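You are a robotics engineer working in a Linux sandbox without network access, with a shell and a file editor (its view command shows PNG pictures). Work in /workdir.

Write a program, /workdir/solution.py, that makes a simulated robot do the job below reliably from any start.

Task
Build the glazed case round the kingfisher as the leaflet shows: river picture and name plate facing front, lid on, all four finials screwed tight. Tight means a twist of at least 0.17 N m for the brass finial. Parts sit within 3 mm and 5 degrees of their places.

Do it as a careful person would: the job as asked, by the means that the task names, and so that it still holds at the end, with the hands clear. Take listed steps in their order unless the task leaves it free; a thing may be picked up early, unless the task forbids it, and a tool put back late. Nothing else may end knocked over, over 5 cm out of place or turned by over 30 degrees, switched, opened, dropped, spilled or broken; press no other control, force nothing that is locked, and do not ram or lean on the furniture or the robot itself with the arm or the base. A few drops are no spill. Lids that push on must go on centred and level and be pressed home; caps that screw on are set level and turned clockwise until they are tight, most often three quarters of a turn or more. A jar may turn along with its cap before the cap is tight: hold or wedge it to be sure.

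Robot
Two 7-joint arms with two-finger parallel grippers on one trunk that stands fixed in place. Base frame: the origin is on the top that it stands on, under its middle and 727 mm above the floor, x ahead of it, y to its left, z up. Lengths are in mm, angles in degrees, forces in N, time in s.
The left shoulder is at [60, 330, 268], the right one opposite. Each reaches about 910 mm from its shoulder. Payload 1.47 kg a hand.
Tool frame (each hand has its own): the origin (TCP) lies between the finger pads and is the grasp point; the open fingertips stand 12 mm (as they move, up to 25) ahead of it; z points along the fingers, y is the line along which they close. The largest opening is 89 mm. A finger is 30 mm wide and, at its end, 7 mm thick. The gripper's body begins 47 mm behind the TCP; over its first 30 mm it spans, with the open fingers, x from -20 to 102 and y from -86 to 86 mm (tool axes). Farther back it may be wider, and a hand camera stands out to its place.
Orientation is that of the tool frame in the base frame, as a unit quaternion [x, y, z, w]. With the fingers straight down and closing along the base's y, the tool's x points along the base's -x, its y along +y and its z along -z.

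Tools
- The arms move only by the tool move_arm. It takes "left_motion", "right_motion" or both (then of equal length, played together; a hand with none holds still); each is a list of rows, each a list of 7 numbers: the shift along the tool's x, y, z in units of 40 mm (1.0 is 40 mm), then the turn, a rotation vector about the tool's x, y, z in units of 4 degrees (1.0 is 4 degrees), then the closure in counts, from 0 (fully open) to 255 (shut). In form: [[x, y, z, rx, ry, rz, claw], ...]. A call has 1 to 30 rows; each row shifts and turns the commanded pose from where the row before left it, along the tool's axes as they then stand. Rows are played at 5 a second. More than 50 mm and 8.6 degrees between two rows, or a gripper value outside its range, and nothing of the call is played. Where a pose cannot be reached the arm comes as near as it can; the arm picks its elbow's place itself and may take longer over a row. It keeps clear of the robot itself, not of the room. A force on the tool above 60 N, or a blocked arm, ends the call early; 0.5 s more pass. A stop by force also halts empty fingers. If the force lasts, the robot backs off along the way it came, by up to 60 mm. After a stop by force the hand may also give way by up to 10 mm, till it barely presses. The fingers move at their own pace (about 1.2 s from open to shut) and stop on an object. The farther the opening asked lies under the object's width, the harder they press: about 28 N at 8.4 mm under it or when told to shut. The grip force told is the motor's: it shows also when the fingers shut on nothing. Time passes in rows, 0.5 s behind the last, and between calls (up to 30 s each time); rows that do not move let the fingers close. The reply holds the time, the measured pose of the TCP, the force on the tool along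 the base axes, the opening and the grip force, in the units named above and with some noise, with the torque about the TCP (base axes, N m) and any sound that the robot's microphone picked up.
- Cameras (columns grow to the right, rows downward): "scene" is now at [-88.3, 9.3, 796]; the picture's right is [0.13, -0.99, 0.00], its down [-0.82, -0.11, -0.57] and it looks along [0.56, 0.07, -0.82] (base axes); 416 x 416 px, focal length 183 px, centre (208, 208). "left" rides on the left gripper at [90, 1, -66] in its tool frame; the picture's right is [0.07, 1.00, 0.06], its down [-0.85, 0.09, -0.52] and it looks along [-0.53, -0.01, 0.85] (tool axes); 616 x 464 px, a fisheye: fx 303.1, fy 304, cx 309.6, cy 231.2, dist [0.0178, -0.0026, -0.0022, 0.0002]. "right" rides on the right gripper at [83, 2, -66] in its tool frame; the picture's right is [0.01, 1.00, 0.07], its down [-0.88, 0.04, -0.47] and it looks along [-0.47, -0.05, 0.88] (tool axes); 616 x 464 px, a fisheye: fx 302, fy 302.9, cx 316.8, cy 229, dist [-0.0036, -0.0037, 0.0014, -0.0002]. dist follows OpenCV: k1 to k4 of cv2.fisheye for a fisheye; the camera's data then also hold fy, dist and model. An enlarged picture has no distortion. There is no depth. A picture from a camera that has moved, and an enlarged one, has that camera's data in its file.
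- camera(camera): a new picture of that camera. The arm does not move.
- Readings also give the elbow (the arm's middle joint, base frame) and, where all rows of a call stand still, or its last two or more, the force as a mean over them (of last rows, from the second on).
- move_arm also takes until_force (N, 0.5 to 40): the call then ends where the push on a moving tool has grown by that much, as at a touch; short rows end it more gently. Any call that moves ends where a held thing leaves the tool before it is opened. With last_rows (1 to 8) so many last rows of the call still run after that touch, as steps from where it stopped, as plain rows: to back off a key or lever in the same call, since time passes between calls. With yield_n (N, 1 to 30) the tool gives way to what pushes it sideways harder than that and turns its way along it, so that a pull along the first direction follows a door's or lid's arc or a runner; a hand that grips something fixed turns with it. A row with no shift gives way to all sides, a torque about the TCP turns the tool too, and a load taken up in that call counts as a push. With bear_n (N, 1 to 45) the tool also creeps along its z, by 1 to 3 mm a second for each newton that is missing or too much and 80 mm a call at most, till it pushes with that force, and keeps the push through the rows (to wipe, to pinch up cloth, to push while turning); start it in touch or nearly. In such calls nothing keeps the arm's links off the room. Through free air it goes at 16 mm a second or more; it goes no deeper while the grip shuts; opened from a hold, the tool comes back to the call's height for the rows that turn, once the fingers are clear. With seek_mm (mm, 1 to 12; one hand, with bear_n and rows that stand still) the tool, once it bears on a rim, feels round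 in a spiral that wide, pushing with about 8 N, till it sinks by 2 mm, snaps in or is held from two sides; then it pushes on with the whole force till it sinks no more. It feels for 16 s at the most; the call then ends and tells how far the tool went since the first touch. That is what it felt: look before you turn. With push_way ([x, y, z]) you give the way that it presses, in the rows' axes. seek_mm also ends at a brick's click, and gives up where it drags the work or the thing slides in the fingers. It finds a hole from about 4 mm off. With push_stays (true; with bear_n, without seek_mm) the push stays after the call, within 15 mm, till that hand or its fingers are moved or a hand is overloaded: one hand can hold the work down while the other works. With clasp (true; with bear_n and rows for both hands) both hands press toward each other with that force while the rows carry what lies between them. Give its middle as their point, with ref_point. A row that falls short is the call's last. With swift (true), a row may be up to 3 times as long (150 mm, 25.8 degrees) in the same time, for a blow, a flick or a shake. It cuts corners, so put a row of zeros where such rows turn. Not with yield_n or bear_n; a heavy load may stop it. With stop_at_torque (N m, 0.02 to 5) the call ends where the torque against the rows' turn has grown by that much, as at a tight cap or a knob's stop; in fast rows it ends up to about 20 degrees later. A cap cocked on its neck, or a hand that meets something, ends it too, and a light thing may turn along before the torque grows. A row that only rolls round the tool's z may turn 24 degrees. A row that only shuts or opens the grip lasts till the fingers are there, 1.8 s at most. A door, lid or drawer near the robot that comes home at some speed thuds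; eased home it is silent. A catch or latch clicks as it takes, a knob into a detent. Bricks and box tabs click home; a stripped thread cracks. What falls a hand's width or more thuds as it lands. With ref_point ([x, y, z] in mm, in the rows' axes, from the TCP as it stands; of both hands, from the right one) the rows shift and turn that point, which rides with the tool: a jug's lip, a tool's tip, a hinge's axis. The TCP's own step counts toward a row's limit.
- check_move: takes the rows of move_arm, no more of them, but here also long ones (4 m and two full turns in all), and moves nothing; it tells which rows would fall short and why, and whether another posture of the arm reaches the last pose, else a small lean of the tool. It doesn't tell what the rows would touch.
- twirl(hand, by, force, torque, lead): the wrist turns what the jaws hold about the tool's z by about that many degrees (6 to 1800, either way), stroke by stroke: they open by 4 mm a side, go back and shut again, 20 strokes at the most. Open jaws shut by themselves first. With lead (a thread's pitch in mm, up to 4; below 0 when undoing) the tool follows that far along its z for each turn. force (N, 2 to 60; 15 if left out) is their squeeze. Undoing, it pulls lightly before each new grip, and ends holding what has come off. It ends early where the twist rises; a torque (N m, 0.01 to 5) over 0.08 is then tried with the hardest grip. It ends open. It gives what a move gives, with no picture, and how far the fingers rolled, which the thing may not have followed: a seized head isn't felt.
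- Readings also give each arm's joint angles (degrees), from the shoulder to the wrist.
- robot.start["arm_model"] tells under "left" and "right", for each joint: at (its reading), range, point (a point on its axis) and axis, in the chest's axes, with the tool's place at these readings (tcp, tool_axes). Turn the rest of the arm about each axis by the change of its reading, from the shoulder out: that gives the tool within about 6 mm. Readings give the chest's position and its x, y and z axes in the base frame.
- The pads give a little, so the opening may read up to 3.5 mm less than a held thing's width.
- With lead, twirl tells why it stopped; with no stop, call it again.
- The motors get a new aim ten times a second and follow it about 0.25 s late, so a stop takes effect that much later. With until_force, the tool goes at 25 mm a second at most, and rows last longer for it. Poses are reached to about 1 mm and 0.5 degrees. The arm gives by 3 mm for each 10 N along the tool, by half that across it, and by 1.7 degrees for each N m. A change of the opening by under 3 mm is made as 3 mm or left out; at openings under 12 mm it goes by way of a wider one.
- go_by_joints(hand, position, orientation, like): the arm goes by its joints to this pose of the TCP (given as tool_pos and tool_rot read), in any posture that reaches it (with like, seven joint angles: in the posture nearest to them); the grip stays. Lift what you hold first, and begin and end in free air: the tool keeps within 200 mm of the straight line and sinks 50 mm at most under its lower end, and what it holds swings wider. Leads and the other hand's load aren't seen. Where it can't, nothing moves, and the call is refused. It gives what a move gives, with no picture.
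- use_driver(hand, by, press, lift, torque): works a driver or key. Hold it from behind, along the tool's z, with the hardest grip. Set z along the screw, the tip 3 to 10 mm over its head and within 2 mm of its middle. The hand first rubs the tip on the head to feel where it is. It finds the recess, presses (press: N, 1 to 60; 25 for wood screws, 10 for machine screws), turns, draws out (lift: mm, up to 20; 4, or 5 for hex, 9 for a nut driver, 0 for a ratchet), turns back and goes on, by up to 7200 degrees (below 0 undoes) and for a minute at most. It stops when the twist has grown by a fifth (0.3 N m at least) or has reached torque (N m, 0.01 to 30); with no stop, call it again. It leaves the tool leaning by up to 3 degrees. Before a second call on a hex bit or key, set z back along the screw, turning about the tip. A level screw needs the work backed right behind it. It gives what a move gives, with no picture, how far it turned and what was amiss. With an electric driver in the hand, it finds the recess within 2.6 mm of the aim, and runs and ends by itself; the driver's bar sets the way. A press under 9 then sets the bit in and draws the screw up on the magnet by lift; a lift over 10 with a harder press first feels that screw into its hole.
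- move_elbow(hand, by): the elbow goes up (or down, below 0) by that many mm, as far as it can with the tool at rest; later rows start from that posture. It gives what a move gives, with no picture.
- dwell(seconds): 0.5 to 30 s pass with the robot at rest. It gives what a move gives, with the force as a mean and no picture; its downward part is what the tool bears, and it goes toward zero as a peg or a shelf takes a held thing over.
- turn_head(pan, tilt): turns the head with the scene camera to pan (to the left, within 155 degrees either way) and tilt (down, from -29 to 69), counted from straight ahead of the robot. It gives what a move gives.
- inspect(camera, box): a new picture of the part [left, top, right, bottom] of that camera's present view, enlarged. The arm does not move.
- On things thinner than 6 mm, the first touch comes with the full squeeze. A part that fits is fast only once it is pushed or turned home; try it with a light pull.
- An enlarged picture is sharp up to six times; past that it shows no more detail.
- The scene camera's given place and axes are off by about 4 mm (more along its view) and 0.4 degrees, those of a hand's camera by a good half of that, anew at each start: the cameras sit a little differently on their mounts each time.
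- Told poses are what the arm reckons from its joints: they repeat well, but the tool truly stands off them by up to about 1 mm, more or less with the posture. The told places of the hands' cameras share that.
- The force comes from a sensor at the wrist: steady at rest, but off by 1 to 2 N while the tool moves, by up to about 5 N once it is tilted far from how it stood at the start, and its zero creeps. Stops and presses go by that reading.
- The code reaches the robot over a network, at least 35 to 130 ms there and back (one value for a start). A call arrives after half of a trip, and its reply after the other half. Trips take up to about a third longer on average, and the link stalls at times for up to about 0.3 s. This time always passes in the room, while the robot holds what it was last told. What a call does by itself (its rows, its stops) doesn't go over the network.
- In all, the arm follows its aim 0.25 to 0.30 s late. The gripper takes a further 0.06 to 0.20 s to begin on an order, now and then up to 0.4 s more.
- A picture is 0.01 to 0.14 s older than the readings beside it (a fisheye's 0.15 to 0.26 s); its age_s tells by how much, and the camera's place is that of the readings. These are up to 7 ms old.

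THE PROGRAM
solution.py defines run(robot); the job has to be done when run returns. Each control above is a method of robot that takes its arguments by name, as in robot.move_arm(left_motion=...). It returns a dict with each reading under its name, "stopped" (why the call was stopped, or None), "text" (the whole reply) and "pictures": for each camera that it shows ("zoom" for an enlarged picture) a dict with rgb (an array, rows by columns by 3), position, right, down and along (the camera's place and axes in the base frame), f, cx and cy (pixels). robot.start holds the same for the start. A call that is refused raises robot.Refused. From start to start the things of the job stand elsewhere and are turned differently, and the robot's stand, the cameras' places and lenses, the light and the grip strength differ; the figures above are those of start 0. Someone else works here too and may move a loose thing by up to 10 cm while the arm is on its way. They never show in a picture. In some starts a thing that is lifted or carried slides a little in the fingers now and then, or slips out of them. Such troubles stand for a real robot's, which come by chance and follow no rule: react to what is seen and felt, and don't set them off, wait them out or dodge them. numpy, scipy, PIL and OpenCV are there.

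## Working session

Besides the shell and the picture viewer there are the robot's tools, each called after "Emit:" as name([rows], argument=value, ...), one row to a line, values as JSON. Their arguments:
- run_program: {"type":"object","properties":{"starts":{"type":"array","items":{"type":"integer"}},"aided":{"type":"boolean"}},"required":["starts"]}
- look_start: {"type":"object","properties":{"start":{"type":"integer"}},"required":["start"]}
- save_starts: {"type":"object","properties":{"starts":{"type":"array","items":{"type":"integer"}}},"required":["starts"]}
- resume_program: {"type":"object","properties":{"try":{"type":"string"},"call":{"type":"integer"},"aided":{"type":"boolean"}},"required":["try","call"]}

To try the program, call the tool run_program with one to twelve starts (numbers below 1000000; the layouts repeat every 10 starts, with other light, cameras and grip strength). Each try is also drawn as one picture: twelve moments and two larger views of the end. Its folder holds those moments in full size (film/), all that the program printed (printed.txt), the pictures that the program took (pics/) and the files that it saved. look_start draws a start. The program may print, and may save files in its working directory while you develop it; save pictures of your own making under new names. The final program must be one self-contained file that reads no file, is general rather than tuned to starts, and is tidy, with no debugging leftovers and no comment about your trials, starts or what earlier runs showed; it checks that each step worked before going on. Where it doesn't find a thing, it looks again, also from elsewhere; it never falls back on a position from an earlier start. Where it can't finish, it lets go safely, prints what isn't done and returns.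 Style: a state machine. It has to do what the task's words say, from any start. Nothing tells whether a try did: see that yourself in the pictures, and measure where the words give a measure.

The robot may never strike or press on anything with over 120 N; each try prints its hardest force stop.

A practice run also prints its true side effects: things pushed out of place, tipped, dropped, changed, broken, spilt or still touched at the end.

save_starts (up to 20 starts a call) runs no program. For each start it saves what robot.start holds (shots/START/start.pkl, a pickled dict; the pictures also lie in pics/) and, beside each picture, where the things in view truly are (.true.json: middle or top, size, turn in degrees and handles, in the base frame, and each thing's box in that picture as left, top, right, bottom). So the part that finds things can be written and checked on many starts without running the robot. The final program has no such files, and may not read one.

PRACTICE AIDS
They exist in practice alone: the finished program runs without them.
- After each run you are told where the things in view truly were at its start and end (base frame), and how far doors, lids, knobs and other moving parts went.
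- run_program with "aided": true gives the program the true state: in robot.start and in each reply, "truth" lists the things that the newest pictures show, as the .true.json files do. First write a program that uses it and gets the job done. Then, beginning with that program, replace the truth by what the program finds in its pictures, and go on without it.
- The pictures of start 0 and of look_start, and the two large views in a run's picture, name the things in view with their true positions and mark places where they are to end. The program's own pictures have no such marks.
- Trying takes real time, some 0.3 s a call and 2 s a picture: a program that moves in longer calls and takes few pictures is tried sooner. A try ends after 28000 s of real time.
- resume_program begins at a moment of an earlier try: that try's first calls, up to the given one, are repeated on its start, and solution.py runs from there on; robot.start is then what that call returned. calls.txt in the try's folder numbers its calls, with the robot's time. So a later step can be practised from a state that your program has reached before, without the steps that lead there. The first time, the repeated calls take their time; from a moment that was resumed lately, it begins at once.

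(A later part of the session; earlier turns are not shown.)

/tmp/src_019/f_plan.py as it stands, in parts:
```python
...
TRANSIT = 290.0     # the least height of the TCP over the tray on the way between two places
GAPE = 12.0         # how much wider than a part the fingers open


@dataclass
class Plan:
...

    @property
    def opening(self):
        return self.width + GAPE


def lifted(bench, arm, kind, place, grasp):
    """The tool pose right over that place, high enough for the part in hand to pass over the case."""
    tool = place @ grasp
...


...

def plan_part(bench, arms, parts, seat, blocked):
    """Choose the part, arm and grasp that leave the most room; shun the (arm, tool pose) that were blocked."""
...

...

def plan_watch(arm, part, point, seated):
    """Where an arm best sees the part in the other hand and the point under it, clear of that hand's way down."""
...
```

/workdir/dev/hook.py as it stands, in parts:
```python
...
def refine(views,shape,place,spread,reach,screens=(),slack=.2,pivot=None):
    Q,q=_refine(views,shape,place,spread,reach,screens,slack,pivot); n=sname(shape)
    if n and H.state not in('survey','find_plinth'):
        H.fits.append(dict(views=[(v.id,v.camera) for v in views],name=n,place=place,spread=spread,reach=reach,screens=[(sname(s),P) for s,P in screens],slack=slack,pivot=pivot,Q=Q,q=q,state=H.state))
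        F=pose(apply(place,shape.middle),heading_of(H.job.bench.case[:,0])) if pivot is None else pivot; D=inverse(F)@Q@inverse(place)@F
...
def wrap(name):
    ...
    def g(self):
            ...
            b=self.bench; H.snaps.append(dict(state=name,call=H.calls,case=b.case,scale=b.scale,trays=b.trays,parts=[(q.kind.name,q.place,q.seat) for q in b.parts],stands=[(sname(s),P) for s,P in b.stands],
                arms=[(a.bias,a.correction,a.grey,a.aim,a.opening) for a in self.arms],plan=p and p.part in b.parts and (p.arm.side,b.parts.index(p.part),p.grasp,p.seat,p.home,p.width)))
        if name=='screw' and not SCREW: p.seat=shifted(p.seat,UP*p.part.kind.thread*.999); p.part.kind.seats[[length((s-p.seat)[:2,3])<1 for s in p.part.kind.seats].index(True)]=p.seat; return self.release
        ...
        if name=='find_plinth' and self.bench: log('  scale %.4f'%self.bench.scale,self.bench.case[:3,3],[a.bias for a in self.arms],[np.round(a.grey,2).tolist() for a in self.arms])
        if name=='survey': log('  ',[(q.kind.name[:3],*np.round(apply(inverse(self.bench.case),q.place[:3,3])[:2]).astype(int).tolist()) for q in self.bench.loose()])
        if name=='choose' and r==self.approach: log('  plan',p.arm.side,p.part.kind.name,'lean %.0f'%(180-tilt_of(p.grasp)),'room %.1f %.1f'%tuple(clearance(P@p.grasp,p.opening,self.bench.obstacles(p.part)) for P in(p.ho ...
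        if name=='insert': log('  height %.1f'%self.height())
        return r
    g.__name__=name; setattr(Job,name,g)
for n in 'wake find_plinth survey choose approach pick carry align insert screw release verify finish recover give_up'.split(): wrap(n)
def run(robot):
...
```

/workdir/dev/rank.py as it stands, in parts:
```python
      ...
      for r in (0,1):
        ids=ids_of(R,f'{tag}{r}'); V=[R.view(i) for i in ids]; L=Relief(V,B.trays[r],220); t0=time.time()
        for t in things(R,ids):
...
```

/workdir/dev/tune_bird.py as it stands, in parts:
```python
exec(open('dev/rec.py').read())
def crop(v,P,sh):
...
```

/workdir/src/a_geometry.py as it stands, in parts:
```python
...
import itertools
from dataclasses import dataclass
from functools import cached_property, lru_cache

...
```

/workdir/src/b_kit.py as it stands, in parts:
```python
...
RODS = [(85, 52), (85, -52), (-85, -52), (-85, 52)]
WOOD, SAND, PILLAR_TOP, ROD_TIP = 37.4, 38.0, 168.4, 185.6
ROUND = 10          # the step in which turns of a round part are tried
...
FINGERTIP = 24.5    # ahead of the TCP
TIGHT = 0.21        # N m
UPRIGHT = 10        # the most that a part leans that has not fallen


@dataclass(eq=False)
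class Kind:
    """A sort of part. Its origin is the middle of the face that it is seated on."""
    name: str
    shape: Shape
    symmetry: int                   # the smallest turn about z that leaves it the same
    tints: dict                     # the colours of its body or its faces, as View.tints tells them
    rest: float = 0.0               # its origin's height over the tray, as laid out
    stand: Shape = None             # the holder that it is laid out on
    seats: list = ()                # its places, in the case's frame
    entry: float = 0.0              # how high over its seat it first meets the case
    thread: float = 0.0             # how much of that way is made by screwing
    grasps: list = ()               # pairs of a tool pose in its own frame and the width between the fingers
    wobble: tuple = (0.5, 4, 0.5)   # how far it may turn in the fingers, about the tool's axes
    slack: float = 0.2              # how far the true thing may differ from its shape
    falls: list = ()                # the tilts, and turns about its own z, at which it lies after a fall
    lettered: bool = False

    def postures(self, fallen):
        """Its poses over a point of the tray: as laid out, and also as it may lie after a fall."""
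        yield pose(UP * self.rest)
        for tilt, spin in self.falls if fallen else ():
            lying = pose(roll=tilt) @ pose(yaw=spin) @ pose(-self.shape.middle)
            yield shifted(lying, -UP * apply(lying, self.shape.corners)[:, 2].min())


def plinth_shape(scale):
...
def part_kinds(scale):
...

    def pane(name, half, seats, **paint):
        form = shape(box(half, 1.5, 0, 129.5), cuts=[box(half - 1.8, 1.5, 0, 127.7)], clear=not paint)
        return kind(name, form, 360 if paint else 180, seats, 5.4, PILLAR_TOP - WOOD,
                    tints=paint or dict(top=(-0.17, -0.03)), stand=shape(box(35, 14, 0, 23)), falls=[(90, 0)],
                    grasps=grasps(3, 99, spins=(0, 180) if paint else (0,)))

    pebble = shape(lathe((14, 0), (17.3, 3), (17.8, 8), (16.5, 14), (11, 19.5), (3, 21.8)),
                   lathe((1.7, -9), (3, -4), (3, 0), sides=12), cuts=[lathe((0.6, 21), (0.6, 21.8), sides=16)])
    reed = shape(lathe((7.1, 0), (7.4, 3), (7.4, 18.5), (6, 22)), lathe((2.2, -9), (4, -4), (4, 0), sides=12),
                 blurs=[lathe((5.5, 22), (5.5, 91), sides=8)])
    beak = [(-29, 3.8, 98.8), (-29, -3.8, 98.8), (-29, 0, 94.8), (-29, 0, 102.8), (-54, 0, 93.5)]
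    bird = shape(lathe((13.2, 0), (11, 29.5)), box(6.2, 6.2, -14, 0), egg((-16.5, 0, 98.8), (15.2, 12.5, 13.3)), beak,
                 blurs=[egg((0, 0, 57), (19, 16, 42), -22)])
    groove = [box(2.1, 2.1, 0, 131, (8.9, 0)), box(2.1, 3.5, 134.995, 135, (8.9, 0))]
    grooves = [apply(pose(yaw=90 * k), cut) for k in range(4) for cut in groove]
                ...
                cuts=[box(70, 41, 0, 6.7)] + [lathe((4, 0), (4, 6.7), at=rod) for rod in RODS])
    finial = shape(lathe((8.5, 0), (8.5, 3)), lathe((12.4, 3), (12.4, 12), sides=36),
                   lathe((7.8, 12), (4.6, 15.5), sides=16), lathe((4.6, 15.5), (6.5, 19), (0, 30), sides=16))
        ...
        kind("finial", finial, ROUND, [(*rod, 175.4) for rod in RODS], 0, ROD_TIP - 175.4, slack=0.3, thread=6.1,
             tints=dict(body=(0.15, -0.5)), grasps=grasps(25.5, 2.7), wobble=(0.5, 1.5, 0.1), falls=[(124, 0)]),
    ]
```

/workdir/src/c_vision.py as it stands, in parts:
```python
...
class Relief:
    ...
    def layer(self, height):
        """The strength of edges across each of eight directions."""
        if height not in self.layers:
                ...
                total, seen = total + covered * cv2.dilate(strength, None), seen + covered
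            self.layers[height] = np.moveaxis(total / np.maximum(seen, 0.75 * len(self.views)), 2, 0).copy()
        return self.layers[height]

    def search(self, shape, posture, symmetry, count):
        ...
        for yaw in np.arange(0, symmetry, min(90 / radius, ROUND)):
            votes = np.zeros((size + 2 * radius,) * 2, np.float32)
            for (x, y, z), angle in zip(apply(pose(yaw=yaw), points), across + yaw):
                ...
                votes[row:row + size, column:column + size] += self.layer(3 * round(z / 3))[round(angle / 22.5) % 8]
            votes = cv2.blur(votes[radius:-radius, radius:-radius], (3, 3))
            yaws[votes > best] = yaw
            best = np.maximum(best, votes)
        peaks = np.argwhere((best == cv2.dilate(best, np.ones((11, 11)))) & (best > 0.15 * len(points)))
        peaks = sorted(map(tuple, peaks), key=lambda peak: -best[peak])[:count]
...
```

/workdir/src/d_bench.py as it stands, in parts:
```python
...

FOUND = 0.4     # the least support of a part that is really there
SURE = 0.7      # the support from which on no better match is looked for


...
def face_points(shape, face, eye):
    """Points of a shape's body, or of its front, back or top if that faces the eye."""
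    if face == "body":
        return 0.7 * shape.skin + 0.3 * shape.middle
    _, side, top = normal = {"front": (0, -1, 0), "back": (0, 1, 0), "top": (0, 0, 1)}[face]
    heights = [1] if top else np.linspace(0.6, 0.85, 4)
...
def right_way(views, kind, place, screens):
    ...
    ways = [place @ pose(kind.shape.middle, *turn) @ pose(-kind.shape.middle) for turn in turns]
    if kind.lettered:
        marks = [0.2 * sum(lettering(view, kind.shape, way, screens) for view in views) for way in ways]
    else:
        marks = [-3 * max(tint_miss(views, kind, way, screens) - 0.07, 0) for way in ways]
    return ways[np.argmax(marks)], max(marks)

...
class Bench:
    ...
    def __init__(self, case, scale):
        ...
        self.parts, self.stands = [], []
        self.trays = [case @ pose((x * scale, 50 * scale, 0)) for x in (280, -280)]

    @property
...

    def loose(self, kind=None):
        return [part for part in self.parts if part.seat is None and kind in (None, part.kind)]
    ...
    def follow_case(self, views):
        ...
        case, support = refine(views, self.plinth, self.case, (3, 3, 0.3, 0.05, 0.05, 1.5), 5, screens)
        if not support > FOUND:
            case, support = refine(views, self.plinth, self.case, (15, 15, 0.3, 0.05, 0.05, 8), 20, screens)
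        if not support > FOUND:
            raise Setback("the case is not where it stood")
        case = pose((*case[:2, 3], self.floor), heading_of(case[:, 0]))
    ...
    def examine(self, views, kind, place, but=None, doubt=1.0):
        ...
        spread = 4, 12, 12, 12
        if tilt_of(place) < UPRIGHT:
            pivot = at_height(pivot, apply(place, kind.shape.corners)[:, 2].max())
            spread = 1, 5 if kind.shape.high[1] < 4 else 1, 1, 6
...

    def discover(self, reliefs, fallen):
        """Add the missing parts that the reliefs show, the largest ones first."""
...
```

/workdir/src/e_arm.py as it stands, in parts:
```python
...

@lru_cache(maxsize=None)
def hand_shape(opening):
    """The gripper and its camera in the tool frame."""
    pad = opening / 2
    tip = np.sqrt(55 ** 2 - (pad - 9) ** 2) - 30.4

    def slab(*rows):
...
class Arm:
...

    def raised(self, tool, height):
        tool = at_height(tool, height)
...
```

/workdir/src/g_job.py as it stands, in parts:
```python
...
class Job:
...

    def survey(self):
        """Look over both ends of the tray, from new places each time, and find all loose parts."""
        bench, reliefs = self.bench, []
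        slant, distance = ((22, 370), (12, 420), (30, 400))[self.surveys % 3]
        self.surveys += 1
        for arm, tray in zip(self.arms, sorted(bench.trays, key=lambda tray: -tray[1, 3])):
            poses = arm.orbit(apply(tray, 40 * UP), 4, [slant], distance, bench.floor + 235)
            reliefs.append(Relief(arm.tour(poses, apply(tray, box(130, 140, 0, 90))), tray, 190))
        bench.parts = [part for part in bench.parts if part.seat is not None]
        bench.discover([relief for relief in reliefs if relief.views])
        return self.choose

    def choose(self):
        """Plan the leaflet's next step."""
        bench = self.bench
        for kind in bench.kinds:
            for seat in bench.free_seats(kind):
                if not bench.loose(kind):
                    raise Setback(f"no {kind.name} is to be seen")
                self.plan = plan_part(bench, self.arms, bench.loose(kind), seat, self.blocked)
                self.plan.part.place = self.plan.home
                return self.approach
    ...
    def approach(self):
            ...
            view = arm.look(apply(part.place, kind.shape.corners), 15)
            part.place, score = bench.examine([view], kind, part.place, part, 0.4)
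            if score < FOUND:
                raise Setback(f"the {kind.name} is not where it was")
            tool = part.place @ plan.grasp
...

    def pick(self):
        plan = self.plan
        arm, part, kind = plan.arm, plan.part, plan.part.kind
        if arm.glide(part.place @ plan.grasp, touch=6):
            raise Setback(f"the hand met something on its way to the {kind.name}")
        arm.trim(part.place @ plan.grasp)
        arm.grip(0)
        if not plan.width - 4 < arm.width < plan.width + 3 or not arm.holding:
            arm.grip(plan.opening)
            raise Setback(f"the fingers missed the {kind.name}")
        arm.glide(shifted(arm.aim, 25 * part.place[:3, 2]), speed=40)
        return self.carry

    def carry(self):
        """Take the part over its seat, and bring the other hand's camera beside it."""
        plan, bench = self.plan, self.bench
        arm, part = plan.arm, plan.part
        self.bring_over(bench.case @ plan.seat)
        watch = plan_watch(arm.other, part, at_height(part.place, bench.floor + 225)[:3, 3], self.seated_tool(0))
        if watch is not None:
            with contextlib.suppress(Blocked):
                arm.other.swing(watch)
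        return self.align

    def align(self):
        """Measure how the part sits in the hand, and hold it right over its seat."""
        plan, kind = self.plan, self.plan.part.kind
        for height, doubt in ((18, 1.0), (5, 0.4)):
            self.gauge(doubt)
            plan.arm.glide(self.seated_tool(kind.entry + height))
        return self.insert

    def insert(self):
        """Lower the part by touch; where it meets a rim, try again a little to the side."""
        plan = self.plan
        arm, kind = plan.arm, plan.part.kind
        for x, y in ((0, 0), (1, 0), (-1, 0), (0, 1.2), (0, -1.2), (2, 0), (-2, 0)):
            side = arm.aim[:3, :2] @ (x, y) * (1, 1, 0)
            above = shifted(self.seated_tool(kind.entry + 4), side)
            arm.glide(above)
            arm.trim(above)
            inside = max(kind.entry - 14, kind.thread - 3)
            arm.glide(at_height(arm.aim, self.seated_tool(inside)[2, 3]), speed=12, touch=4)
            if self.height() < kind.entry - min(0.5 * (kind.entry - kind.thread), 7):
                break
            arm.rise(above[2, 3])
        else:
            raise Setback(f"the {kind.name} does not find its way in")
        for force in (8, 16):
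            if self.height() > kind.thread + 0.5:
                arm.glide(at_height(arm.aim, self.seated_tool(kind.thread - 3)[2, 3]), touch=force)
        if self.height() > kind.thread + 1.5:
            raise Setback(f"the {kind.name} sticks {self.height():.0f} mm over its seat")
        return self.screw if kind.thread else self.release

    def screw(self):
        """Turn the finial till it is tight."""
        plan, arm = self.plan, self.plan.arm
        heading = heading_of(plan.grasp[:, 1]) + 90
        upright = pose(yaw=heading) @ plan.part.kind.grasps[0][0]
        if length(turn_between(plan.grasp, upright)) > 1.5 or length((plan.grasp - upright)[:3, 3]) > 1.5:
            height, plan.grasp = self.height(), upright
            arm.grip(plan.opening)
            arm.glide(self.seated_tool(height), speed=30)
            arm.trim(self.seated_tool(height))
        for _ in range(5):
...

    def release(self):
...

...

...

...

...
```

```bash
cd /workdir && cat > /tmp/e.py <<'E'
exec(open('dev/ed.py').read())
# ---- kit
s=open('src/b_kit.py').read()
a=s.index('    beak = ['); b=s.index('    groove = [')
s=s[:a]+'''    beak = np.r_[apply(pose((-29, 0.9, 96.6), pitch=80), lathe((4.4, 0), sides=12)), [(-56, 0.9, 93.1)]]
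    peg = np.r_[box(5.4, 4, -11, 0), box(4, 5.4, -11, 0), box(3.5, 3.5, -14, 0)]
    bird = shape(lathe((13.3, 0), (10.5, 29.5)), peg, egg((-16.1, 0.9, 97.2), (15.2, 13.2, 13.6)), beak,
                 blurs=[np.r_[egg((0, 0, 57), (19, 16, 42), -22), egg((16, 0, 42), (12, 17, 30), -20)]])
'''+s[b:]
a=s.index('    finial = shape(')
s=s[:a]+'''    finial = shape(lathe((8.5, 0), (8.5, 3.6)), lathe((12.4, 3.6), (12.4, 12.6), sides=36),
                   lathe((7.8, 12.6), (4.6, 16.1), sides=16), lathe((4.6, 16.1), (6.5, 19.6), (0, 30.6), sides=16))
    return [
        kind("name plate", shape(box(28.1, 2.5, 0, 29)), 360, [(0, -77.1, 29.2)], rest=5, entry=8.2,
             tints=dict(top=(0, 0), back=(0.1, -0.05)), lettered=True, stand=shape(box(36, 11, 0, 12)),
             grasps=grasps(5, 15, 12, (0, 180), (0, 12, -12)) + grasps(56.2, 13, 36, (90, -90)), wobble=(1, 4, 1.5),
             falls=[(tilt, 0) for tilt in (30, 60, 90)], waists=[(14.5, 56.2, 180)]),
        kind("pebble", pebble, ROUND, [(-42, -12, SAND)], rest=14, entry=9,
             tints=dict(body=(0, 0)), slack=0.7, stand=shape(box(12, 12, 0, 14)),
             grasps=grasps(35.5, 2.5, 12), wobble=(1.5, 2, 0.1),
             falls=[(tilt, 0) for tilt in (36, 110, 138, 160, 180)], waists=[(9, 35.5, ROUND)]),
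        kind("reed tuft", reed, ROUND, [(54, 22, SAND)], rest=14, entry=9,
             tints=dict(body=(-0.15, -0.5)), stand=shape(box(12, 12, 0, 14)), grasps=grasps(14.8, 22),
             falls=[(90, 0)], waists=[(3, 14.8, ROUND)]),
        kind("kingfisher", bird, 360, [(12, 0, SAND)], rest=17.6, entry=14,
             tints=dict(body=(-0.55, 0.2)), slack=0.4, stand=shape(box(20, 20, 0, 17.6)),
             grasps=grasps(32.3, 48, 12, (0, 180), (-3,)), wobble=(1, 4, 1.2),
             falls=[(88, spin) for spin in (-30, 0, 30, 150, 180, 210, 270)], waists=[(-18, 11.5, 90)]),
        kind("pillar", pillar, 90, [(*rod, 33.4) for rod in RODS], rest=0, entry=ROD_TIP - 33.4,
             tints=dict(body=(0.23, -0.08)), grasps=grasps(22, 100),
             falls=[(90, 0)], waists=[(height, 22, 90) for height in (70, 45, 20)]),
        pane("backdrop", 77.3, [(0, 52, WOOD)], front=(-0.2, 0.17), back=(0.12, -0.2), top=(0.08, -0.13)),
        pane("wide pane", 77.3, [(0, -52, WOOD)]),
        pane("narrow pane", 44.3, [(85, 0, WOOD, 90), (-85, 0, WOOD, 90)]),
        kind("lid", lid, 180, [(0, 0, PILLAR_TOP)], rest=8.4, entry=ROD_TIP - PILLAR_TOP,
             tints={}, stand=shape(*[box(5, 40, 0, 8, (x, 0)) for x in (-50, 50)]),
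             grasps=grasps(23.8, 14, spins=range(0, 180, 15)), wobble=(1, 3, 2), falls=[(0, 0)]),
        kind("finial", finial, ROUND, [(*rod, LID_TOP) for rod in RODS], rest=0, entry=ROD_TIP - LID_TOP, thread=6.5,
             tints=dict(body=(0.18, -0.5)), slack=0.3, grasps=grasps(25.5, 2.7), wobble=(0.5, 1.5, 0.1),
             falls=[(124, 0)], waists=[(-3, 25.5, ROUND)], second_grasps=grasps(13, 16, 0)),
    ]

'''
open('src/b_kit.py','w').write(s)
sub('WOOD, SAND, PILLAR_TOP, ROD_TIP = 37.4, 38.0, 168.4, 185.6','WOOD, SAND, PILLAR_TOP, LID_TOP, ROD_TIP = 37.4, 38.0, 168.4, 175.6, 185.6')
sub('''    lettered: bool = False
''','''    waists: list = ()               # where it is held then: height, width, and the turn from one way to the next
    second_grasps: list = ()        # more grasps for the hand that takes it over
    lettered: bool = False          # whether there is writing on its front
''')
method('postures','''
    def postures(self, decks):
        """Its poses over a point of the tray: as laid out, and as it may lie after a fall on decks of such heights."""
        yield pose(UP * self.rest)
        for deck, (tilt, spin) in itertools.product(decks, self.falls):
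            lying = pose(roll=tilt) @ pose(yaw=spin) @ pose(-self.shape.middle)
            yield shifted(lying, UP * (deck - apply(lying, self.shape.corners)[:, 2].min()))
''')
sub('falls=[(124, 0)]','falls=[(0, 0), (124, 0)]')
sub('falls=[(90, 0)], waists=[(height','falls=[(0, 0), (90, 0)], waists=[(height')
method('kind','''
    def kind(name, form, symmetry, seats, rest, entry, waists=(), **more):
        seats = [pose(np.array(seat[:3]) * scale, *seat[3:]) for seat in seats]
        waists = [(height * scale, width * scale, turn) for height, width, turn in waists]
        return Kind(name, form, symmetry, seats=seats, rest=rest * scale, entry=entry * scale, waists=waists, **more)
''')
method('pane','''
    def pane(name, half, seats, **paint):
        form = shape(box(half, 1.5, 0, 128.8), cuts=[box(half - 1.8, 1.5, 0, 127)], clear=not paint)
        return kind(name, form, 360 if paint else 180, seats, rest=5.2, entry=PILLAR_TOP - WOOD,
                    tints=paint or dict(top=(-0.18, -0.05)), stand=shape(box(35, 14, 0, 23)),
                    grasps=grasps(3, 99, spins=(0, 180) if paint else (0,)),
                    falls=[(90, 0)], waists=[(height, 2 * half, 180) for height in (65, 35)])
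''')
# ---- vision
sub('''            self.layers[height] = np.moveaxis(total / np.maximum(seen, 0.75 * len(self.views)), 2, 0).copy()
''','''            percent = 100 * total / np.maximum(seen, 0.75 * len(self.views))
            self.layers[height] = np.ascontiguousarray(np.moveaxis(percent, 2, 0), np.uint8)
''')
sub('"""The strength of edges across each of eight directions."""','"""The strength of edges across each of eight directions, in percent."""')
sub('votes = np.zeros((size + 2 * radius,) * 2, np.float32)','votes = np.zeros((size + 2 * radius,) * 2, np.uint16)')
sub('votes = cv2.blur(votes[radius:-radius, radius:-radius], (3, 3))','votes = cv2.blur(np.float32(votes[radius:-radius, radius:-radius]), (3, 3))')
sub('(best > 0.15 * len(points))','(best > 15 * len(points))')
# ---- bench
sub('''FOUND = 0.4     # the least support of a part that is really there
SURE = 0.7      # the support from which on no better match is looked for
''','''FOUND = 0.38    # the least support of a part in a place where it is expected
SURE = 0.54     # the same, anywhere else
''')
sub('''        return 0.7 * shape.skin + 0.3 * shape.middle
''','''        points = shape.skin[shape.skin[:, 2] > 0.6 * shape.high[2]]
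        return 0.7 * points + 0.3 * points.mean(0)
''')
sub("Points of a shape's body, or","Points of a shape's upper body, or")
sub('''    if kind.lettered:
        marks = [0.2 * sum(lettering(view, kind.shape, way, screens) for view in views) for way in ways]
    else:
        marks = [-3 * max(tint_miss(views, kind, way, screens) - 0.07, 0) for way in ways]
''','''    marks = [0.2 * sum(lettering(view, kind.shape, way, screens) for view in views if kind.lettered)
             - 3 * max(tint_miss(views, kind, way, screens) - 0.07, 0) for way in ways]
''')
sub('''        self.trays = [case @ pose((x * scale, 50 * scale, 0)) for x in (280, -280)]
''','''        self.trays = sorted((case @ pose((x * scale, 40 * scale, 0)) for x in (280, 0, -280)), key=lambda at: -at[1, 3])
''')
sub('''    def loose(self, kind=None):''','''    @property
    def deck(self):
        """The height of the case's top face."""
        closed = any(part.kind.name == "lid" and part.seat is not None for part in self.parts)
        return self.scale * (LID_TOP if closed else SAND)

    def loose(self, kind=None):''')
sub('''        if not support > FOUND:
            case, support = refine(views, self.plinth, self.case, (15, 15, 0.3, 0.05, 0.05, 8), 20, screens)
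''','''        if not support > SURE:
            guesses = [self.case] + Relief(views, self.case, 240, 2).search(self.plinth, pose(), 360, 4)
            fits = [refine(views, self.plinth, guess, (10, 10, 0.3, 0.05, 0.05, 5), 14, screens)
                    for guess in guesses if length(turn_between(guess, self.case)) < 60]
            case, support = max([(case, support)] + fits, key=lambda fit: np.nan_to_num(fit[1]))
''')
sub('''        if tilt_of(place) < UPRIGHT:
            pivot''','''        if tilt_of(place) < UPRIGHT and abs(place[2, 3] - self.floor - kind.rest) < 3:
            pivot''')
sub('''        if not support > FOUND:
            return place, 0.0
''','''        if not support > FOUND:
            return place, 0.0
        place, support = self.examine(views, kind, place, doubt=0.5)
''')
method('discover','''
    def review(self, reliefs):
        """Forget the loose parts that are no longer where they were."""
        for part in self.loose():
            relief = min(reliefs, key=lambda relief: length((relief.middle - part.place)[:2, 3]))
            part.place, support = self.examine(relief.views, part.kind, part.place, part, 0.5)
            if not support > SURE + 0.1:
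                self.parts.remove(part)

    def guesses(self, relief, kind, decks):
        """Where the relief may show a part of that kind: on the tray, on decks of such heights, or in a seat."""
        for posture in kind.postures(decks):
            guesses = relief.search(kind.shape, posture, 360 if tilt_of(posture) else kind.symmetry, 20)
            free = (guess for guess in guesses if not self.taken(kind, guess))
            yield from itertools.islice(free, self.missing(kind) + 4)
        if relief.middle is self.trays[1]:
            yield from (shifted(self.case @ seat, UP * kind.thread / 2) for seat in self.free_seats(kind))

    def discover(self, reliefs):
        """Add the missing parts, the largest ones first. reliefs maps each relief to the heights of its decks."""
        for kind in sorted(filter(self.missing, self.kinds), key=lambda kind: -kind.shape.solids[0].area):
            fits = [self.recognise(relief.views, kind, guess)
                    for relief, decks in reliefs.items() for guess in self.guesses(relief, kind, decks)]
            for place, score in sorted(fits, key=lambda fit: -fit[1]):
                if score > SURE and self.missing(kind) and not self.taken(kind, place):
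                    self.add(Part(kind, place))

    def add(self, part):
        kind = part.kind
        foot = pose((*part.place[:2, 3], self.floor), heading_of(self.trays[0][:, 0]))
        stands = [place for shape, place in self.stands if shape is kind.stand]
        if kind.stand and len(stands) < len(kind.seats) and all(length((foot - at)[:2, 3]) > 25 for at in stands):
            self.stands.append((kind.stand, foot))
        if not kind.thread:
            part.seat = next((seat for seat in self.free_seats(kind) if self.sits(part, seat)), None)
        self.parts.append(part)

    def sits(self, part, seat):
        """Whether the part lies within 3 mm and 5 degrees of that seat."""
        kind, seen = part.kind, inverse(self.case @ seat) @ part.place
        turn = (heading_of(seen[:, 0]) + kind.symmetry / 2) % kind.symmetry - kind.symmetry / 2
        middle = UP * kind.shape.middle
        return length(apply(seen, middle) - middle) < 3 and np.hypot(tilt_of(seen), turn * (kind.symmetry > ROUND)) < 5
''')
# ---- arm
sub('''@lru_cache(maxsize=None)
def hand_shape(opening):
    """The gripper and its camera in the tool frame."""
    pad = opening / 2
    tip = np.sqrt(55 ** 2 - (pad - 9) ** 2) - 30.4
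''','''def fingertip(opening):
    """How far ahead of the TCP the fingers end; they swing on links."""
    return np.sqrt(55 ** 2 - (opening / 2 - 9) ** 2) - 30.4


@lru_cache(maxsize=None)
def hand_shape(opening):
    """The gripper and its camera in the tool frame."""
    pad, tip = opening / 2, fingertip(opening)
''')
E
python /tmp/e.py; cat > /tmp/plan_head.py <<'E'
s=open('src/f_plan.py').read()
a=s.index('@dataclass\nclass Plan'); b=s.index('def lifted(')
s=s[:a]+'''@dataclass
class Plan:
    """How one hand takes a part and where it brings it."""
    arm: Arm
    part: Part
    grasp: np.ndarray           # the tool's pose in the part's frame
    width: float                # of the part, between the fingers
    home: np.ndarray            # the part's pose where it is taken
    seat: np.ndarray = None     # the part's pose in the case's frame
    relay: "Plan" = None        # in place of a seat: the plan of the hand that takes a fallen part over

    @property
    def opening(self):
        return opening_for(self.width)


def opening_for(width):
    return min(width + GAPE, WIDEST)


def cheapest(options, count=None):
    """Tuples that begin with a cost, in its order."""
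    return sorted(options, key=lambda option: option[0])[:count]


'''+s[b:]
a=s.index('def plan_part('); b=s.index('def plan_watch(')
s=s[:a]+'''def hand_gap(grasp, width, other_grasp, other_width):
    """How near two hands come that hold the same part."""
    points = apply(inverse(grasp) @ other_grasp, hand_shape(round(other_width)).skin)
    return hand_shape(round(width)).gap(points[length(points) < 150]).min()


def meetings(arm, grasp, other_grasp, point):
    """The costs and poses of a part at that point which both hands can hold, each from its own side."""
    frame = pose()
    frame[:3, :3] = Rotation.align_vectors([(1, 0, 0)], [(grasp - other_grasp)[:3, 2]])[0].as_matrix()
    for heading, roll in itertools.product((60, 90, 120), range(0, 360, 30)):
        place = pose(point, -arm.sign * heading, 0, roll) @ frame
        tools = place @ grasp, place @ other_grasp, place @ other_grasp @ pose(-STAND_OFF * UP)
        if max(tool[2, 2] for tool in tools) < 0.15:
            joints = [owner.chain.solve(tool, 15) for owner, tool in zip((arm, arm.other, arm.other), tools)]
            if all(angles is not None and abs(angles[5]) > 15 for angles in joints):
                yield np.sum(np.abs(joints)[:, [4, 6]] / (90, 150)) + sum(tool[2, 2] for tool in tools), place


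class Planner:
    """Chooses the part, arm and grasp for a seat that leave the most room. Shuns blocked (arm, tool pose) pairs."""

    def __init__(self, bench, arms, kind, seat, blocked):
        self.bench, self.arms, self.kind, self.blocked = bench, arms, kind, blocked
        self.turns = [pose(yaw=yaw) for yaw in range(0, 360, kind.symmetry)]
        target, loose = bench.case @ seat, bench.loose(kind)
        in_the_way = [part for part in loose if length((part.place - target)[:2, 3]) < 30]
        self.clouds = {part: bench.obstacles(but=part) for part in in_the_way or loose}
        cloud = next(iter(self.clouds.values()))
        self.puts = [(grasp, width, self.best_turns(target, grasp, width, cloud, kind.entry + 20))
                     for grasp, width in [*kind.grasps, *kind.second_grasps]]

    def plan(self):
        for way in (self.direct, self.relayed):
            for _, plan in cheapest(option for part in self.clouds for option in way(part)):
                return plan
        raise Setback(f"no hand can take the {self.kind.name} to its place")

    def costs(self, place, grasp, width, cloud, stroke):
        """The cost of that grasp at that place, with each arm that reaches there."""
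        tool = place @ grasp
        room = clearance(tool, opening_for(width), cloud) if tilt_of(tool) > 135 else 0
        for arm in self.arms if room > 0 else ():
            way = tool, shifted(tool, stroke * UP), lifted(self.bench, arm, self.kind, place, grasp)
            cost, eye = strain(arm, way, opening_for(width)), arm.mount[:3, 3]
            bans = sum(arm is who and length(apply(where, eye) - apply(tool, eye)) < 40 for who, where in self.blocked)
            if cost is not None:
                yield cost + 60 / (room + 1) + 8 * bans, arm

    def best_turns(self, place, *details):
        """For each arm that reaches there: the cost and the best of the part's like poses."""
        options = cheapest((cost, arm, place @ turn) for turn in self.turns
                           for cost, arm in self.costs(place @ turn, *details))
        return {arm: (cost, turned) for cost, arm, turned in reversed(options)}

    def direct(self, part):
        """Costs and plans by which one hand takes the part to the seat."""
        bench = self.bench
        for grasp, width, puts in self.puts[:len(self.kind.grasps)]:
            picks = self.best_turns(part.place, grasp, width, self.clouds[part], 60) if puts else {}
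            for arm, (cost, place) in picks.items():
                lowest = apply(place @ grasp, hand_shape(round(width)).corners)[:, 2].min()
                if arm in puts and (tilt_of(place) < UPRIGHT or lowest > bench.floor + 2):
                    across = arm.sign * (place[1, 3] - bench.case[1, 3]) < 0
                    cost += puts[arm][0] + (180 - tilt_of(grasp)) / 8 + length(grasp[:2, 3]) / 12 + 2 * across
                    yield cost, Plan(arm, part, grasp, width, place, inverse(bench.case) @ puts[arm][1])

    def rescues(self, part):
        """Costs and plans by which a hand takes a lying part from above, round one of its waists."""
        cloud = self.clouds[part]
        cloud = cloud[cloud[:, 2] > apply(part.place, self.kind.shape.corners)[:, 2].min() + 3]
        for height, width, step in self.kind.waists:
            for turn, lean in itertools.product(range(0, 360, step), range(-24, 25, 12)):
                across = part.place[:3, :3] @ direction(turn)
                if abs(across[2]) < np.sin(np.radians(min(step / 2, 35))) and width < WIDEST - 2:
                    tool = pose(apply(part.place, height * UP))
                    down = unit(across * across[2] - UP)
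                    tool[:3, :3] = np.c_[np.cross(across, down), across, down]
                    grasp = inverse(part.place) @ tool @ pose(pitch=lean) @ pose(UP * (7 - fingertip(width)))
                    for cost, arm in self.costs(part.place, grasp, width, cloud, 60):
                        yield cost + abs(lean) / 6, Plan(arm, part, grasp, width, part.place)

    def relayed(self, part):
        """Costs and plans by which one hand picks the part up and the other takes it to the seat."""
        bench = self.bench
        point = apply(bench.trays[1], (0, 90, TRANSIT + 50))
        for cost, giver in cheapest(self.rescues(part), 8):
            arm, takers = giver.arm.other, []
            for (grasp, width, puts), turn in itertools.product(self.puts, self.turns):
                if arm in puts and (self.kind.symmetry > 90 or abs((turn @ grasp)[:, 1] @ giver.grasp[:, 1]) < 0.05):
                    gap = hand_gap(giver.grasp, giver.width, turn @ grasp, width)
                    seat = inverse(bench.case) @ puts[arm][1] @ inverse(turn)
                    if gap > 0.5:
                        takers.append((puts[arm][0] + (180 - tilt_of(grasp)) / 8 + 8 / gap, turn @ grasp, width, seat))
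            for put_cost, grasp, width, seat in cheapest(takers, 3):
                for more, place in cheapest(meetings(giver.arm, giver.grasp, grasp, point), 1):
                    yield cost + put_cost + more, replace(giver, relay=Plan(arm, part, grasp, width, place, seat))


'''+s[b:]
s=s.replace('''GAPE = 12.0         # how much wider than a part the fingers open
''','''GAPE = 12.0         # how much wider than a part the fingers open
STAND_OFF = 110.0   # from how far a hand closes in on a part that the other holds
''')
open('src/f_plan.py','w').write(s)
s=open('src/a_geometry.py').read().replace('import dataclass\n','import dataclass, replace\n'); open('src/a_geometry.py','w').write(s)
E
python /tmp/plan_head.py
```

```text
(no output)
```

```bash
cd /workdir && cat > /tmp/e.py <<'E'
exec(open('dev/ed.py').read())
method('survey','''
    def survey(self):
        """Find all loose parts: at first as laid out, later from new places and also fallen or on the case."""
        bench, reliefs = self.bench, {}
        slant, distance = ((22, 370), (27, 400), (14, 440))[self.surveys % 3]
        rounds = [(self.arms[0], bench.trays[0], LOW_DECK), (self.arms[1], bench.trays[2], LOW_DECK)]
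        if self.surveys:
            rounds.append((self.arms[self.surveys % 2], bench.trays[1], bench.deck))
        for arm, tray, deck in rounds:
            poses = arm.orbit(apply(tray, 40 * UP), 4, [slant], distance, bench.floor + 240)
            views = arm.tour(poses, apply(tray, box(170, 170, 0, 90)), fine=True)
            if not views:
                raise Setback("the tray cannot be looked at")
            if tray is bench.trays[1]:
                bench.follow_case(views)
            reliefs[Relief(views, tray, 220)] = (0, deck) if self.surveys else ()
        self.surveys += 1
        bench.review(reliefs)
        bench.discover(reliefs)
        return self.choose
''')
sub('self.plan = plan_part(bench, self.arms, bench.loose(kind), seat, self.blocked)','self.plan = Planner(bench, self.arms, kind, seat, self.blocked).plan()')
sub('''            part.place, score = bench.examine([view], kind, part.place, part, 0.4)
            if score < FOUND:
''','''            part.place, support = bench.examine([view], kind, part.place, part, 0.4)
            if not support > FOUND:
''')
sub('''UPRIGHT = 10 ''','''LOW_DECK = 13.5     # the height of the holders, and of the lid as it is laid out
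UPRIGHT = 10 ''')
method('pick','''
    def pick(self):
        """Lower the hand by touch and shut it. Round a lying part the fingertips may come down on the tray."""
        plan = self.plan
        arm, part, kind = plan.arm, plan.part, plan.part.kind
        tool = part.place @ plan.grasp
        if arm.glide(tool, touch=6):
            if not plan.relay or arm.tool[2, 3] > tool[2, 3] + 10:
                raise Setback(f"the hand met something on its way to the {kind.name}")
            arm.glide(at_height(arm.aim, arm.tool[2, 3] + fingertip(plan.width) - fingertip(plan.opening) + 0.7))
        arm.trim(tool)
        self.clutch(plan)
        on_rod = kind.thread and not plan.relay and length((part.place - self.bench.case @ plan.seat)[:2, 3]) < 3
        return self.screw if on_rod else self.lift

    def lift(self):
        """Ease the part out of its holder. One that cannot stand by itself is first taken away from the table's edge."""
        plan, bench = self.plan, self.bench
        arm, part, shape = plan.arm, plan.part, plan.part.kind.shape
        arm.glide(shifted(arm.aim, 25 * (UP if plan.relay else part.place[:3, 2])), speed=40)
        if shape.low[2] < 0:
            tray, cloud = bench.trays[1], bench.obstacles(but=part)
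            inward = tray[:3, 1] * (tray[:3, 1] @ (tray - part.place)[:3, 3])
            way = [shifted(arm.aim, 22 * UP + share * inward) for share in np.linspace(0, 1, 8)]
            room = min(min(clearance(tool, plan.width, cloud), shape.gap(apply(plan.grasp @ inverse(tool), cloud)).min())
                       for tool in way)
            if room > 8 and strain(arm, way, plan.width) is not None and not crowding(arm, way, plan.width):
                arm.glide(way[0])
                arm.glide(way[-1])
        return self.hand_over if plan.relay else self.carry

    def hand_over(self):
        """Pass a part that was picked up lying to the other hand, which takes it the right way up."""
        giver, taker, part = self.plan, self.plan.relay, self.plan.part
        corners = part.kind.shape.corners
        giver.arm.rise(self.bench.floor + TRANSIT + 30)
        giver.arm.swing(taker.home @ giver.grasp, apply(inverse(giver.grasp), corners))
        taker.arm.grip(taker.opening)
        taker.arm.swing(taker.home @ taker.grasp @ pose(-STAND_OFF * UP))
        for distance, doubt in ((50, 1.0), (35, 0.4)):
            self.feel_part()
            self.gauge([arm.look(apply(part.place, corners), 12) for arm in self.arms], doubt)
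            taker.arm.glide(part.place @ taker.grasp @ pose(-distance * UP), touch=6)
        if taker.arm.glide(part.place @ taker.grasp, touch=6):
            raise Setback(f"the second hand met something on its way to the {part.kind.name}")
        self.clutch(taker)
        giver.arm.grip(giver.opening)
        upright = pose((*giver.home[:2, 3], self.bench.floor - corners[:, 2].min()),
                       heading_of((self.bench.case @ taker.seat)[:, 0]))
        self.plan = replace(taker, home=upright)
        giver.arm.glide(giver.arm.aim @ pose(-STAND_OFF * UP))
        giver.arm.park()
        return self.carry
''')
method('align','''
    def align(self):
        """Measure how the part sits in the hand, and hold it right over its seat."""
        plan, kind = self.plan, self.plan.part.kind
        self.feel_part()
        self.gauge(self.look_on(), 1.0)
        plan.arm.glide(self.seated_tool(kind.entry + 22))
        self.feel_part()
        self.gauge(self.look_on(), 0.4)
        if plan.arm.glide(self.seated_tool(kind.entry + 4), touch=6):
            raise Setback(f"the {kind.name} met something over its seat")
        return self.insert
''')
method('insert','''
    def insert(self):
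        """Lower the part by touch; where it meets a rim, try again a little to the side."""
        arm, kind = self.plan.arm, self.plan.part.kind
        for x, y in ((0, 0), (1, 0), (-1, 0), (0, 1.2), (0, -1.2), (2, 0), (-2, 0)):
            side = arm.aim[:3, :2] @ (x, y) * (1, 1, 0)
            above = shifted(self.seated_tool(kind.entry + 4), side)
            arm.glide(above)
            arm.trim(above)
            inside = max(kind.entry - 14, kind.thread - 3)
            arm.glide(at_height(arm.aim, self.seated_tool(inside)[2, 3]), speed=12, touch=4)
            if self.height() < kind.entry - min(0.45 * (kind.entry - kind.thread), 7):
                return self.screw if kind.thread else self.press
            arm.rise(above[2, 3])
        raise Setback(f"the {kind.name} does not find its way in")

    def press(self):
        """Push the part home; if the hand stops short, see whether the part has slid ahead of it."""
        arm, kind = self.plan.arm, self.plan.part.kind
        for force in (6, 14):
            if self.height() > 0.8:
                arm.glide(at_height(arm.aim, self.seated_tool(-3)[2, 3]), touch=force)
            if self.height() < 1.5:
                return self.release
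            self.feel_part()
            self.gauge(self.look_on(), 1.0)
        if self.height() > 2:
            raise Setback(f"the {kind.name} sticks {self.height():.0f} mm over its seat")
        return self.release
''')
method('screw','''
    def screw(self):
        """Turn the finial till it is tight; if it jams while it is still high, turn it back and begin anew."""
        plan, arm = self.plan, self.plan.arm
        grasp, plan.width = plan.part.kind.grasps[0]
        upright = pose(yaw=heading_of(plan.grasp[:, 1]) + 90) @ grasp
        if length(turn_between(plan.grasp, upright)) > 1.5 or length((plan.grasp - upright)[:3, 3]) > 1.5:
            height, plan.grasp = self.height(), upright
            arm.grip(plan.opening)
            arm.glide(self.seated_tool(height), speed=30)
            arm.trim(self.seated_tool(height))
        for _ in range(8):
            if arm.twirl(720):
                if self.height() < 3:
                    return self.release
                arm.twirl(-400)
        raise Setback("the finial does not get tight")
''')
sub('''    def raised(self, tool, height):''','''    def twirl(self, by):
        """Turn a finial on its thread; returns whether it got tight. The fingers end open."""
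        self.opening = WIDEST
        stopped = self.call("twirl", hand=self.side, by=by, lead=PITCH if by > 0 else -PITCH, force=20,
                            torque=TIGHT if by > 0 else 2 * TIGHT)
        self.aim, self.opening = self.tool, self.width
        return "torque asked for" in (stopped or "")

    def raised(self, tool, height):''')
sub('''TIGHT = 0.21        # N m
''','''PITCH = 1.0         # of the rods' thread
TIGHT = 0.21        # N m
''')
method('verify','''
    def verify(self):
        """See that the part sits where it belongs."""
        plan, bench = self.plan, self.bench
        part, kind = plan.part, plan.part.kind
        views = self.look_on()
        part.place, support = refine(views, kind.shape, bench.case @ plan.seat, (1.5, 1.5, 3, 1, 1, 2), 5,
                                     bench.solids(part), kind.slack)
        if support < 0.8 * FOUND or not bench.sits(part, plan.seat):
            raise Setback(f"the {kind.name} does not sit in its place")
        part.seat = plan.seat
        return self.choose
''')
method('recover','''
    def recover(self):
        """Back off; go on with the part if it is still in the hand, else look for it anew."""
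        plan = self.plan
        if plan is None:
            return self.wake
        arm = plan.arm
        self.part_hands()
        if arm.aim[2, 3] < self.bench.floor + TRANSIT - 20:
            arm.glide(shifted(arm.aim, 20 * UP), speed=40)
        if isinstance(self.trouble, Blocked):
            at_seat = arm.holding and not plan.relay
            self.blocked.append((arm, self.seated_tool(0) if at_seat else plan.home @ plan.grasp))
            if arm.holding:
                self.put_back()
        if arm.holding:
            return self.hand_over if plan.relay else self.carry
        if plan.part.seat is None:
            self.bench.parts.remove(plan.part)
        self.plan = None
        return self.wake
''')
sub('''            if self.plan and self.plan.arm.holding:
                self.put_back()
''','''            if self.plan:
                self.part_hands()
                if self.plan.arm.holding:
                    self.put_back()
''')
method('gauge','''
    def clutch(self, plan):
        """Shut the fingers, and check by their opening that they have the part."""
        arm = plan.arm
        arm.grip(0)
        if not plan.width - 4 < arm.width < plan.width + 3 or not arm.holding:
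            arm.grip(plan.opening)
            raise Setback(f"the fingers missed the {plan.part.kind.name}")
        if plan.relay:
            plan.grasp = inverse(plan.part.place) @ arm.tool

    def feel_part(self):
        """Check that the part is still in the hand, and reckon where it is."""
        plan = self.plan
        if not plan.arm.holding:
            raise Setback(f"the {plan.part.kind.name} slipped out of the fingers")
        plan.part.place = plan.arm.tool @ inverse(plan.grasp)

    def gauge(self, views, doubt):
        """Measure where the part sits in the hand; it may have slid down."""
        plan, part, kind = self.plan, self.plan.part, self.plan.part.kind

        def fit(slide, size):
            spread = np.array([4 * size, 0.8, 4 * size, *kind.wobble]) * (1, 1, 1, 1, size, 1)
            place, support = refine(views, kind.shape, shifted(part.place, -slide * UP), spread, 10 * size,
                                    self.bench.solids(part), kind.slack, plan.arm.tool @ pose(12 * UP))
            return 0.02 * (slide > 0) - np.nan_to_num(support), place

        fits = [fit(0, doubt)] + [fit(slide, 0.7) for slide in range(6, 31, 6)]
        if all(-cost < FOUND + 0.1 for cost, _ in fits):
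            fits.append(fit(0, 3.0))
        cost, place = cheapest(fits)[0]
        if -cost < FOUND:
            raise Setback(f"the {kind.name} cannot be made out in the hand")
        part.place, plan.grasp = place, inverse(place) @ plan.arm.tool

    def part_hands(self):
        """If the hands are close together, draw back the one that does not carry the part."""
        arm = self.plan.arm.other
        if length((arm.aim - arm.other.aim)[:3, 3]) < STAND_OFF + 40:
            arm.grip(opening_for(arm.width))
            arm.glide(arm.aim @ pose(-STAND_OFF * UP))
''')
sub('''    def release(self):
''','''    def release(self):
        """Let go and draw the hand straight up."""
''')
sub("'wake find_plinth survey choose approach pick carry align insert screw","'wake find_plinth survey choose approach pick lift hand_over carry align insert press screw")
sub("""'room %.1f %.1f'%tuple(clearance(P@p.grasp,p.opening,self.bench.obstacles(p.part)) for P in(p.home,self.bench.case@p.seat)),p.seat[:3,3])""","""'room %.1f %.1f'%tuple(max(0,clearance(P@q.grasp,q.opening,self.bench.obstacles(p.part))) for P,q in((p.home,p),(self.bench.case@(p.relay or p).seat,p.relay or p))),(p.relay or p).seat[:3,3],'RELAY' if p.relay else '')""")
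sub("if name=='insert': log('  height","if r in(self.release,self.screw) and name!='screw': log('  height")
sub("""*np.round(apply(inverse(self.bench.case),q.place[:3,3])[:2]).astype(int).tolist())""","""*np.round(apply(inverse(self.bench.case),q.place[:3,3])).astype(int).tolist(),round(tilt_of(q.place)))""")
sub("p.seat,p.home,p.width)))","p.width,p.home,p.seat)))")
sub("""    if n and H.state not in('survey','find_plinth'):
        H.fits.append(""","""    if H.mute: return Q,q
    return note(views,shape,place,spread,reach,screens,slack,pivot,Q,q)
H.mute=False
_gauge=Job.gauge
def gauge(self,views,doubt):
    p=self.plan; k=p.part.kind; P=p.part.place; H.mute=True
    try: _gauge(self,views,doubt)
    finally:
        H.mute=False; S=self.bench.solids(p.part)
        note(views,k.shape,P,np.array([4*doubt,.8,4*doubt,*k.wobble])*(1,1,1,1,doubt,1),10*doubt,S,k.slack,p.arm.tool@pose(12*UP),p.part.place,_refine(views,k.shape,p.part.place,[.001]*6,1.9,S,k.slack)[1])
Job.gauge=gauge
def note(views,shape,place,spread,reach,screens,slack,pivot,Q,q):
    n=sname(shape)
    if n and H.state not in('survey','find_plinth'):
        H.fits.append(""")
E
python /tmp/e.py; sed -i 's/side,i,g,seat,home,w=S\[.plan.\]; J.plan=Plan(J.arms\[side==.right.\],B.parts\[i\],g,seat,home,w)/side,i,*m=S["plan"]; J.plan=Plan(J.arms[side=="right"],B.parts[i],*m)/' dev/rec.py
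cat > dev/find_test.py <<'E'
exec(open('dev/rec.py').read())
ex=Bench.recognise
def rec(self,views,kind,place):
    P,q=ex(self,views,kind,place)
    d=min([length(apply(P,kind.shape.middle)-t['centre']) for t in TT if t['kind']==kind.name]+[999])
    cur.append((kind.name,d,q,tilt_of(P),apply(inverse(B.case),apply(P,kind.shape.middle)))); return P,q
Bench.recognise=rec
def report():
    for k in B.kinds:
        ch=[apply(inverse(B.case),apply(p.place,k.shape.middle)) for p in B.loose(k)]
        c=sorted([x for x in cur if x[0]==k.name],key=lambda x:-x[2]); near=[x for x in c if any(length(x[4]-y)<8 for y in ch)]; far=[x for x in c if not any(length(x[4]-y)<8 for y in ch)]
        if c: print(k.name[:4],' '.join('%.2f'%x[2]+('(d%.0f t%.0f)'%(x[1],x[3]) if x[3]>6 else '') for x in near[:len(k.seats)]),'|',' '.join('%.2f%s'%(x[2],x[4].round().astype(int).tolist()) for x in far[:1] if x[2]>.4),end='; ')
    print()
for name in runs(*sys.argv[1:]):
    R=Rec(name); B=bench_of(R); J=Job(type('R',(),dict(start=R.start)))
    for tag in('first','after'):
        I=[i for i in [ids_of(R,f'{tag}{r}') for r in(0,1,2)] if i]; TT=things(R,sum(I,[])); cur=[]
        L={Relief([R.view(i) for i in ids],B.trays[t],220):(0,d) if tag=='after' else () for ids,t,d in zip(I,(0,2,1),(LOW_DECK,LOW_DECK,B.deck))}; t0=time.time()
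        B.review(L); B.discover(L); print(name,tag,len(B.parts),'%.0fs'%(time.time()-t0)); report(); del L
    for k in B.kinds:
        for p in B.loose(k):
            if tilt_of(p.place)>10:
                t0=time.time(); P=Planner(B,J.arms,k,k.seats[0],[]); P.clouds={p:P.clouds[p]}
                try: q=P.plan(); print('  plan',k.name,q.arm.side,'lean %.0f'%(180-tilt_of(q.home@q.grasp)),bool(q.relay),'%.0fs'%(time.time()-t0))
                except Setback as e: print('  FAIL',k.name,len(list(P.rescues(p))))
E
python dev/find_test.py 021_start46 021_start57 > /tmp/o1 2>&1 & python dev/find_test.py 021_start52 021_start58 > /tmp/o2 2>&1; wait; cat /tmp/o1 /tmp/o2
```

```text
021_start46 first 17 14s
name 0.99 | ; pebb 0.73 | ; reed 0.79 | ; king 0.82 | ; pill 0.85 0.85 0.83 0.81 | ; back 0.71 | 0.42[-309, 85, 64]; wide 0.84 | 0.80[-309, 85, 64]; narr 0.81 0.70 | ; lid 0.89 | 0.46[222, 123, 23]; fini 0.85 0.84 0.82 0.80 | ; 
021_start46 after 15 48s
reed  | ; king  | ; narr 0.83(d1 t90) | 0.64[-202, 165, 64]; 
  plan narrow pane left lean 1 True 1s
021_start57 first 17 15s
name 1.03 | ; pebb 0.87 | 0.42[329, -2, 20]; reed 0.84 | ; king 0.86 | ; pill 0.86 0.85 0.85 0.78 | ; back 0.73 | 0.48[-233, 154, 64]; wide 0.93 | 0.79[-309, 84, 64]; narr 0.84 0.75 | ; lid 0.95 | 0.50[222, 122, 23]; fini 0.89 0.88 0.87 0.86 | ; 
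021_start57 after 17 63s
pebb 0.55(d882 t43) | 0.53[179, 9, 8]; reed 0.66(d1 t88) | ; king 0.69(d3 t77) | 0.49[190, -38, 28]; narr 0.84 | ; 
  plan pebble left lean 24 True 2s
  FAIL reed tuft 0
  plan kingfisher left lean 33 True 1s
021_start52 first 17 14s
name 1.08 | 0.42[199, 118, 19]; pebb 0.87 | 0.41[165, -3, 20]; reed 0.82 | ; king 0.86 | ; pill 0.86 0.82 0.79 0.77 | ; back 0.77 | 0.50[-232, 159, 64]; wide 0.83 | ; narr 0.83 0.78 | ; lid 0.92 | 0.49[225, 120, 23]; fini 0.88 0.86 0.86 0.86 | ; 
021_start52 after 16 46s
reed  | ; king 0.78(d3 t96) | ; fini 0.85 0.85 0.83 0.83 | 0.57[132, 40, 4]; 
  FAIL kingfisher 0
021_start58 first 17 15s
name 1.06 | 0.53[300, 116, 18]; pebb 0.89 | 0.42[275, 1, 20]; reed 0.86 | ; king 0.87 | ; pill 0.89 0.88 0.87 0.83 | ; back 0.79 | 0.58[-227, 84, 64]; wide 0.85 | 0.73[-308, 83, 64]; narr 0.78 0.76 | 0.46[-307, 83, 64]; lid 0.96 | 0.51[221, 122, 23]; fini 0.87 0.86 0.86 0.86 | ; 
021_start58 after 17 46s
reed 0.66(d1 t88) | ; king 0.74(d2 t86) | ; narr 0.84(d2 t90) | ; 
  FAIL reed tuft 0
  plan kingfisher left lean 26 True 1s
  plan narrow pane right lean 24 True 2s
```

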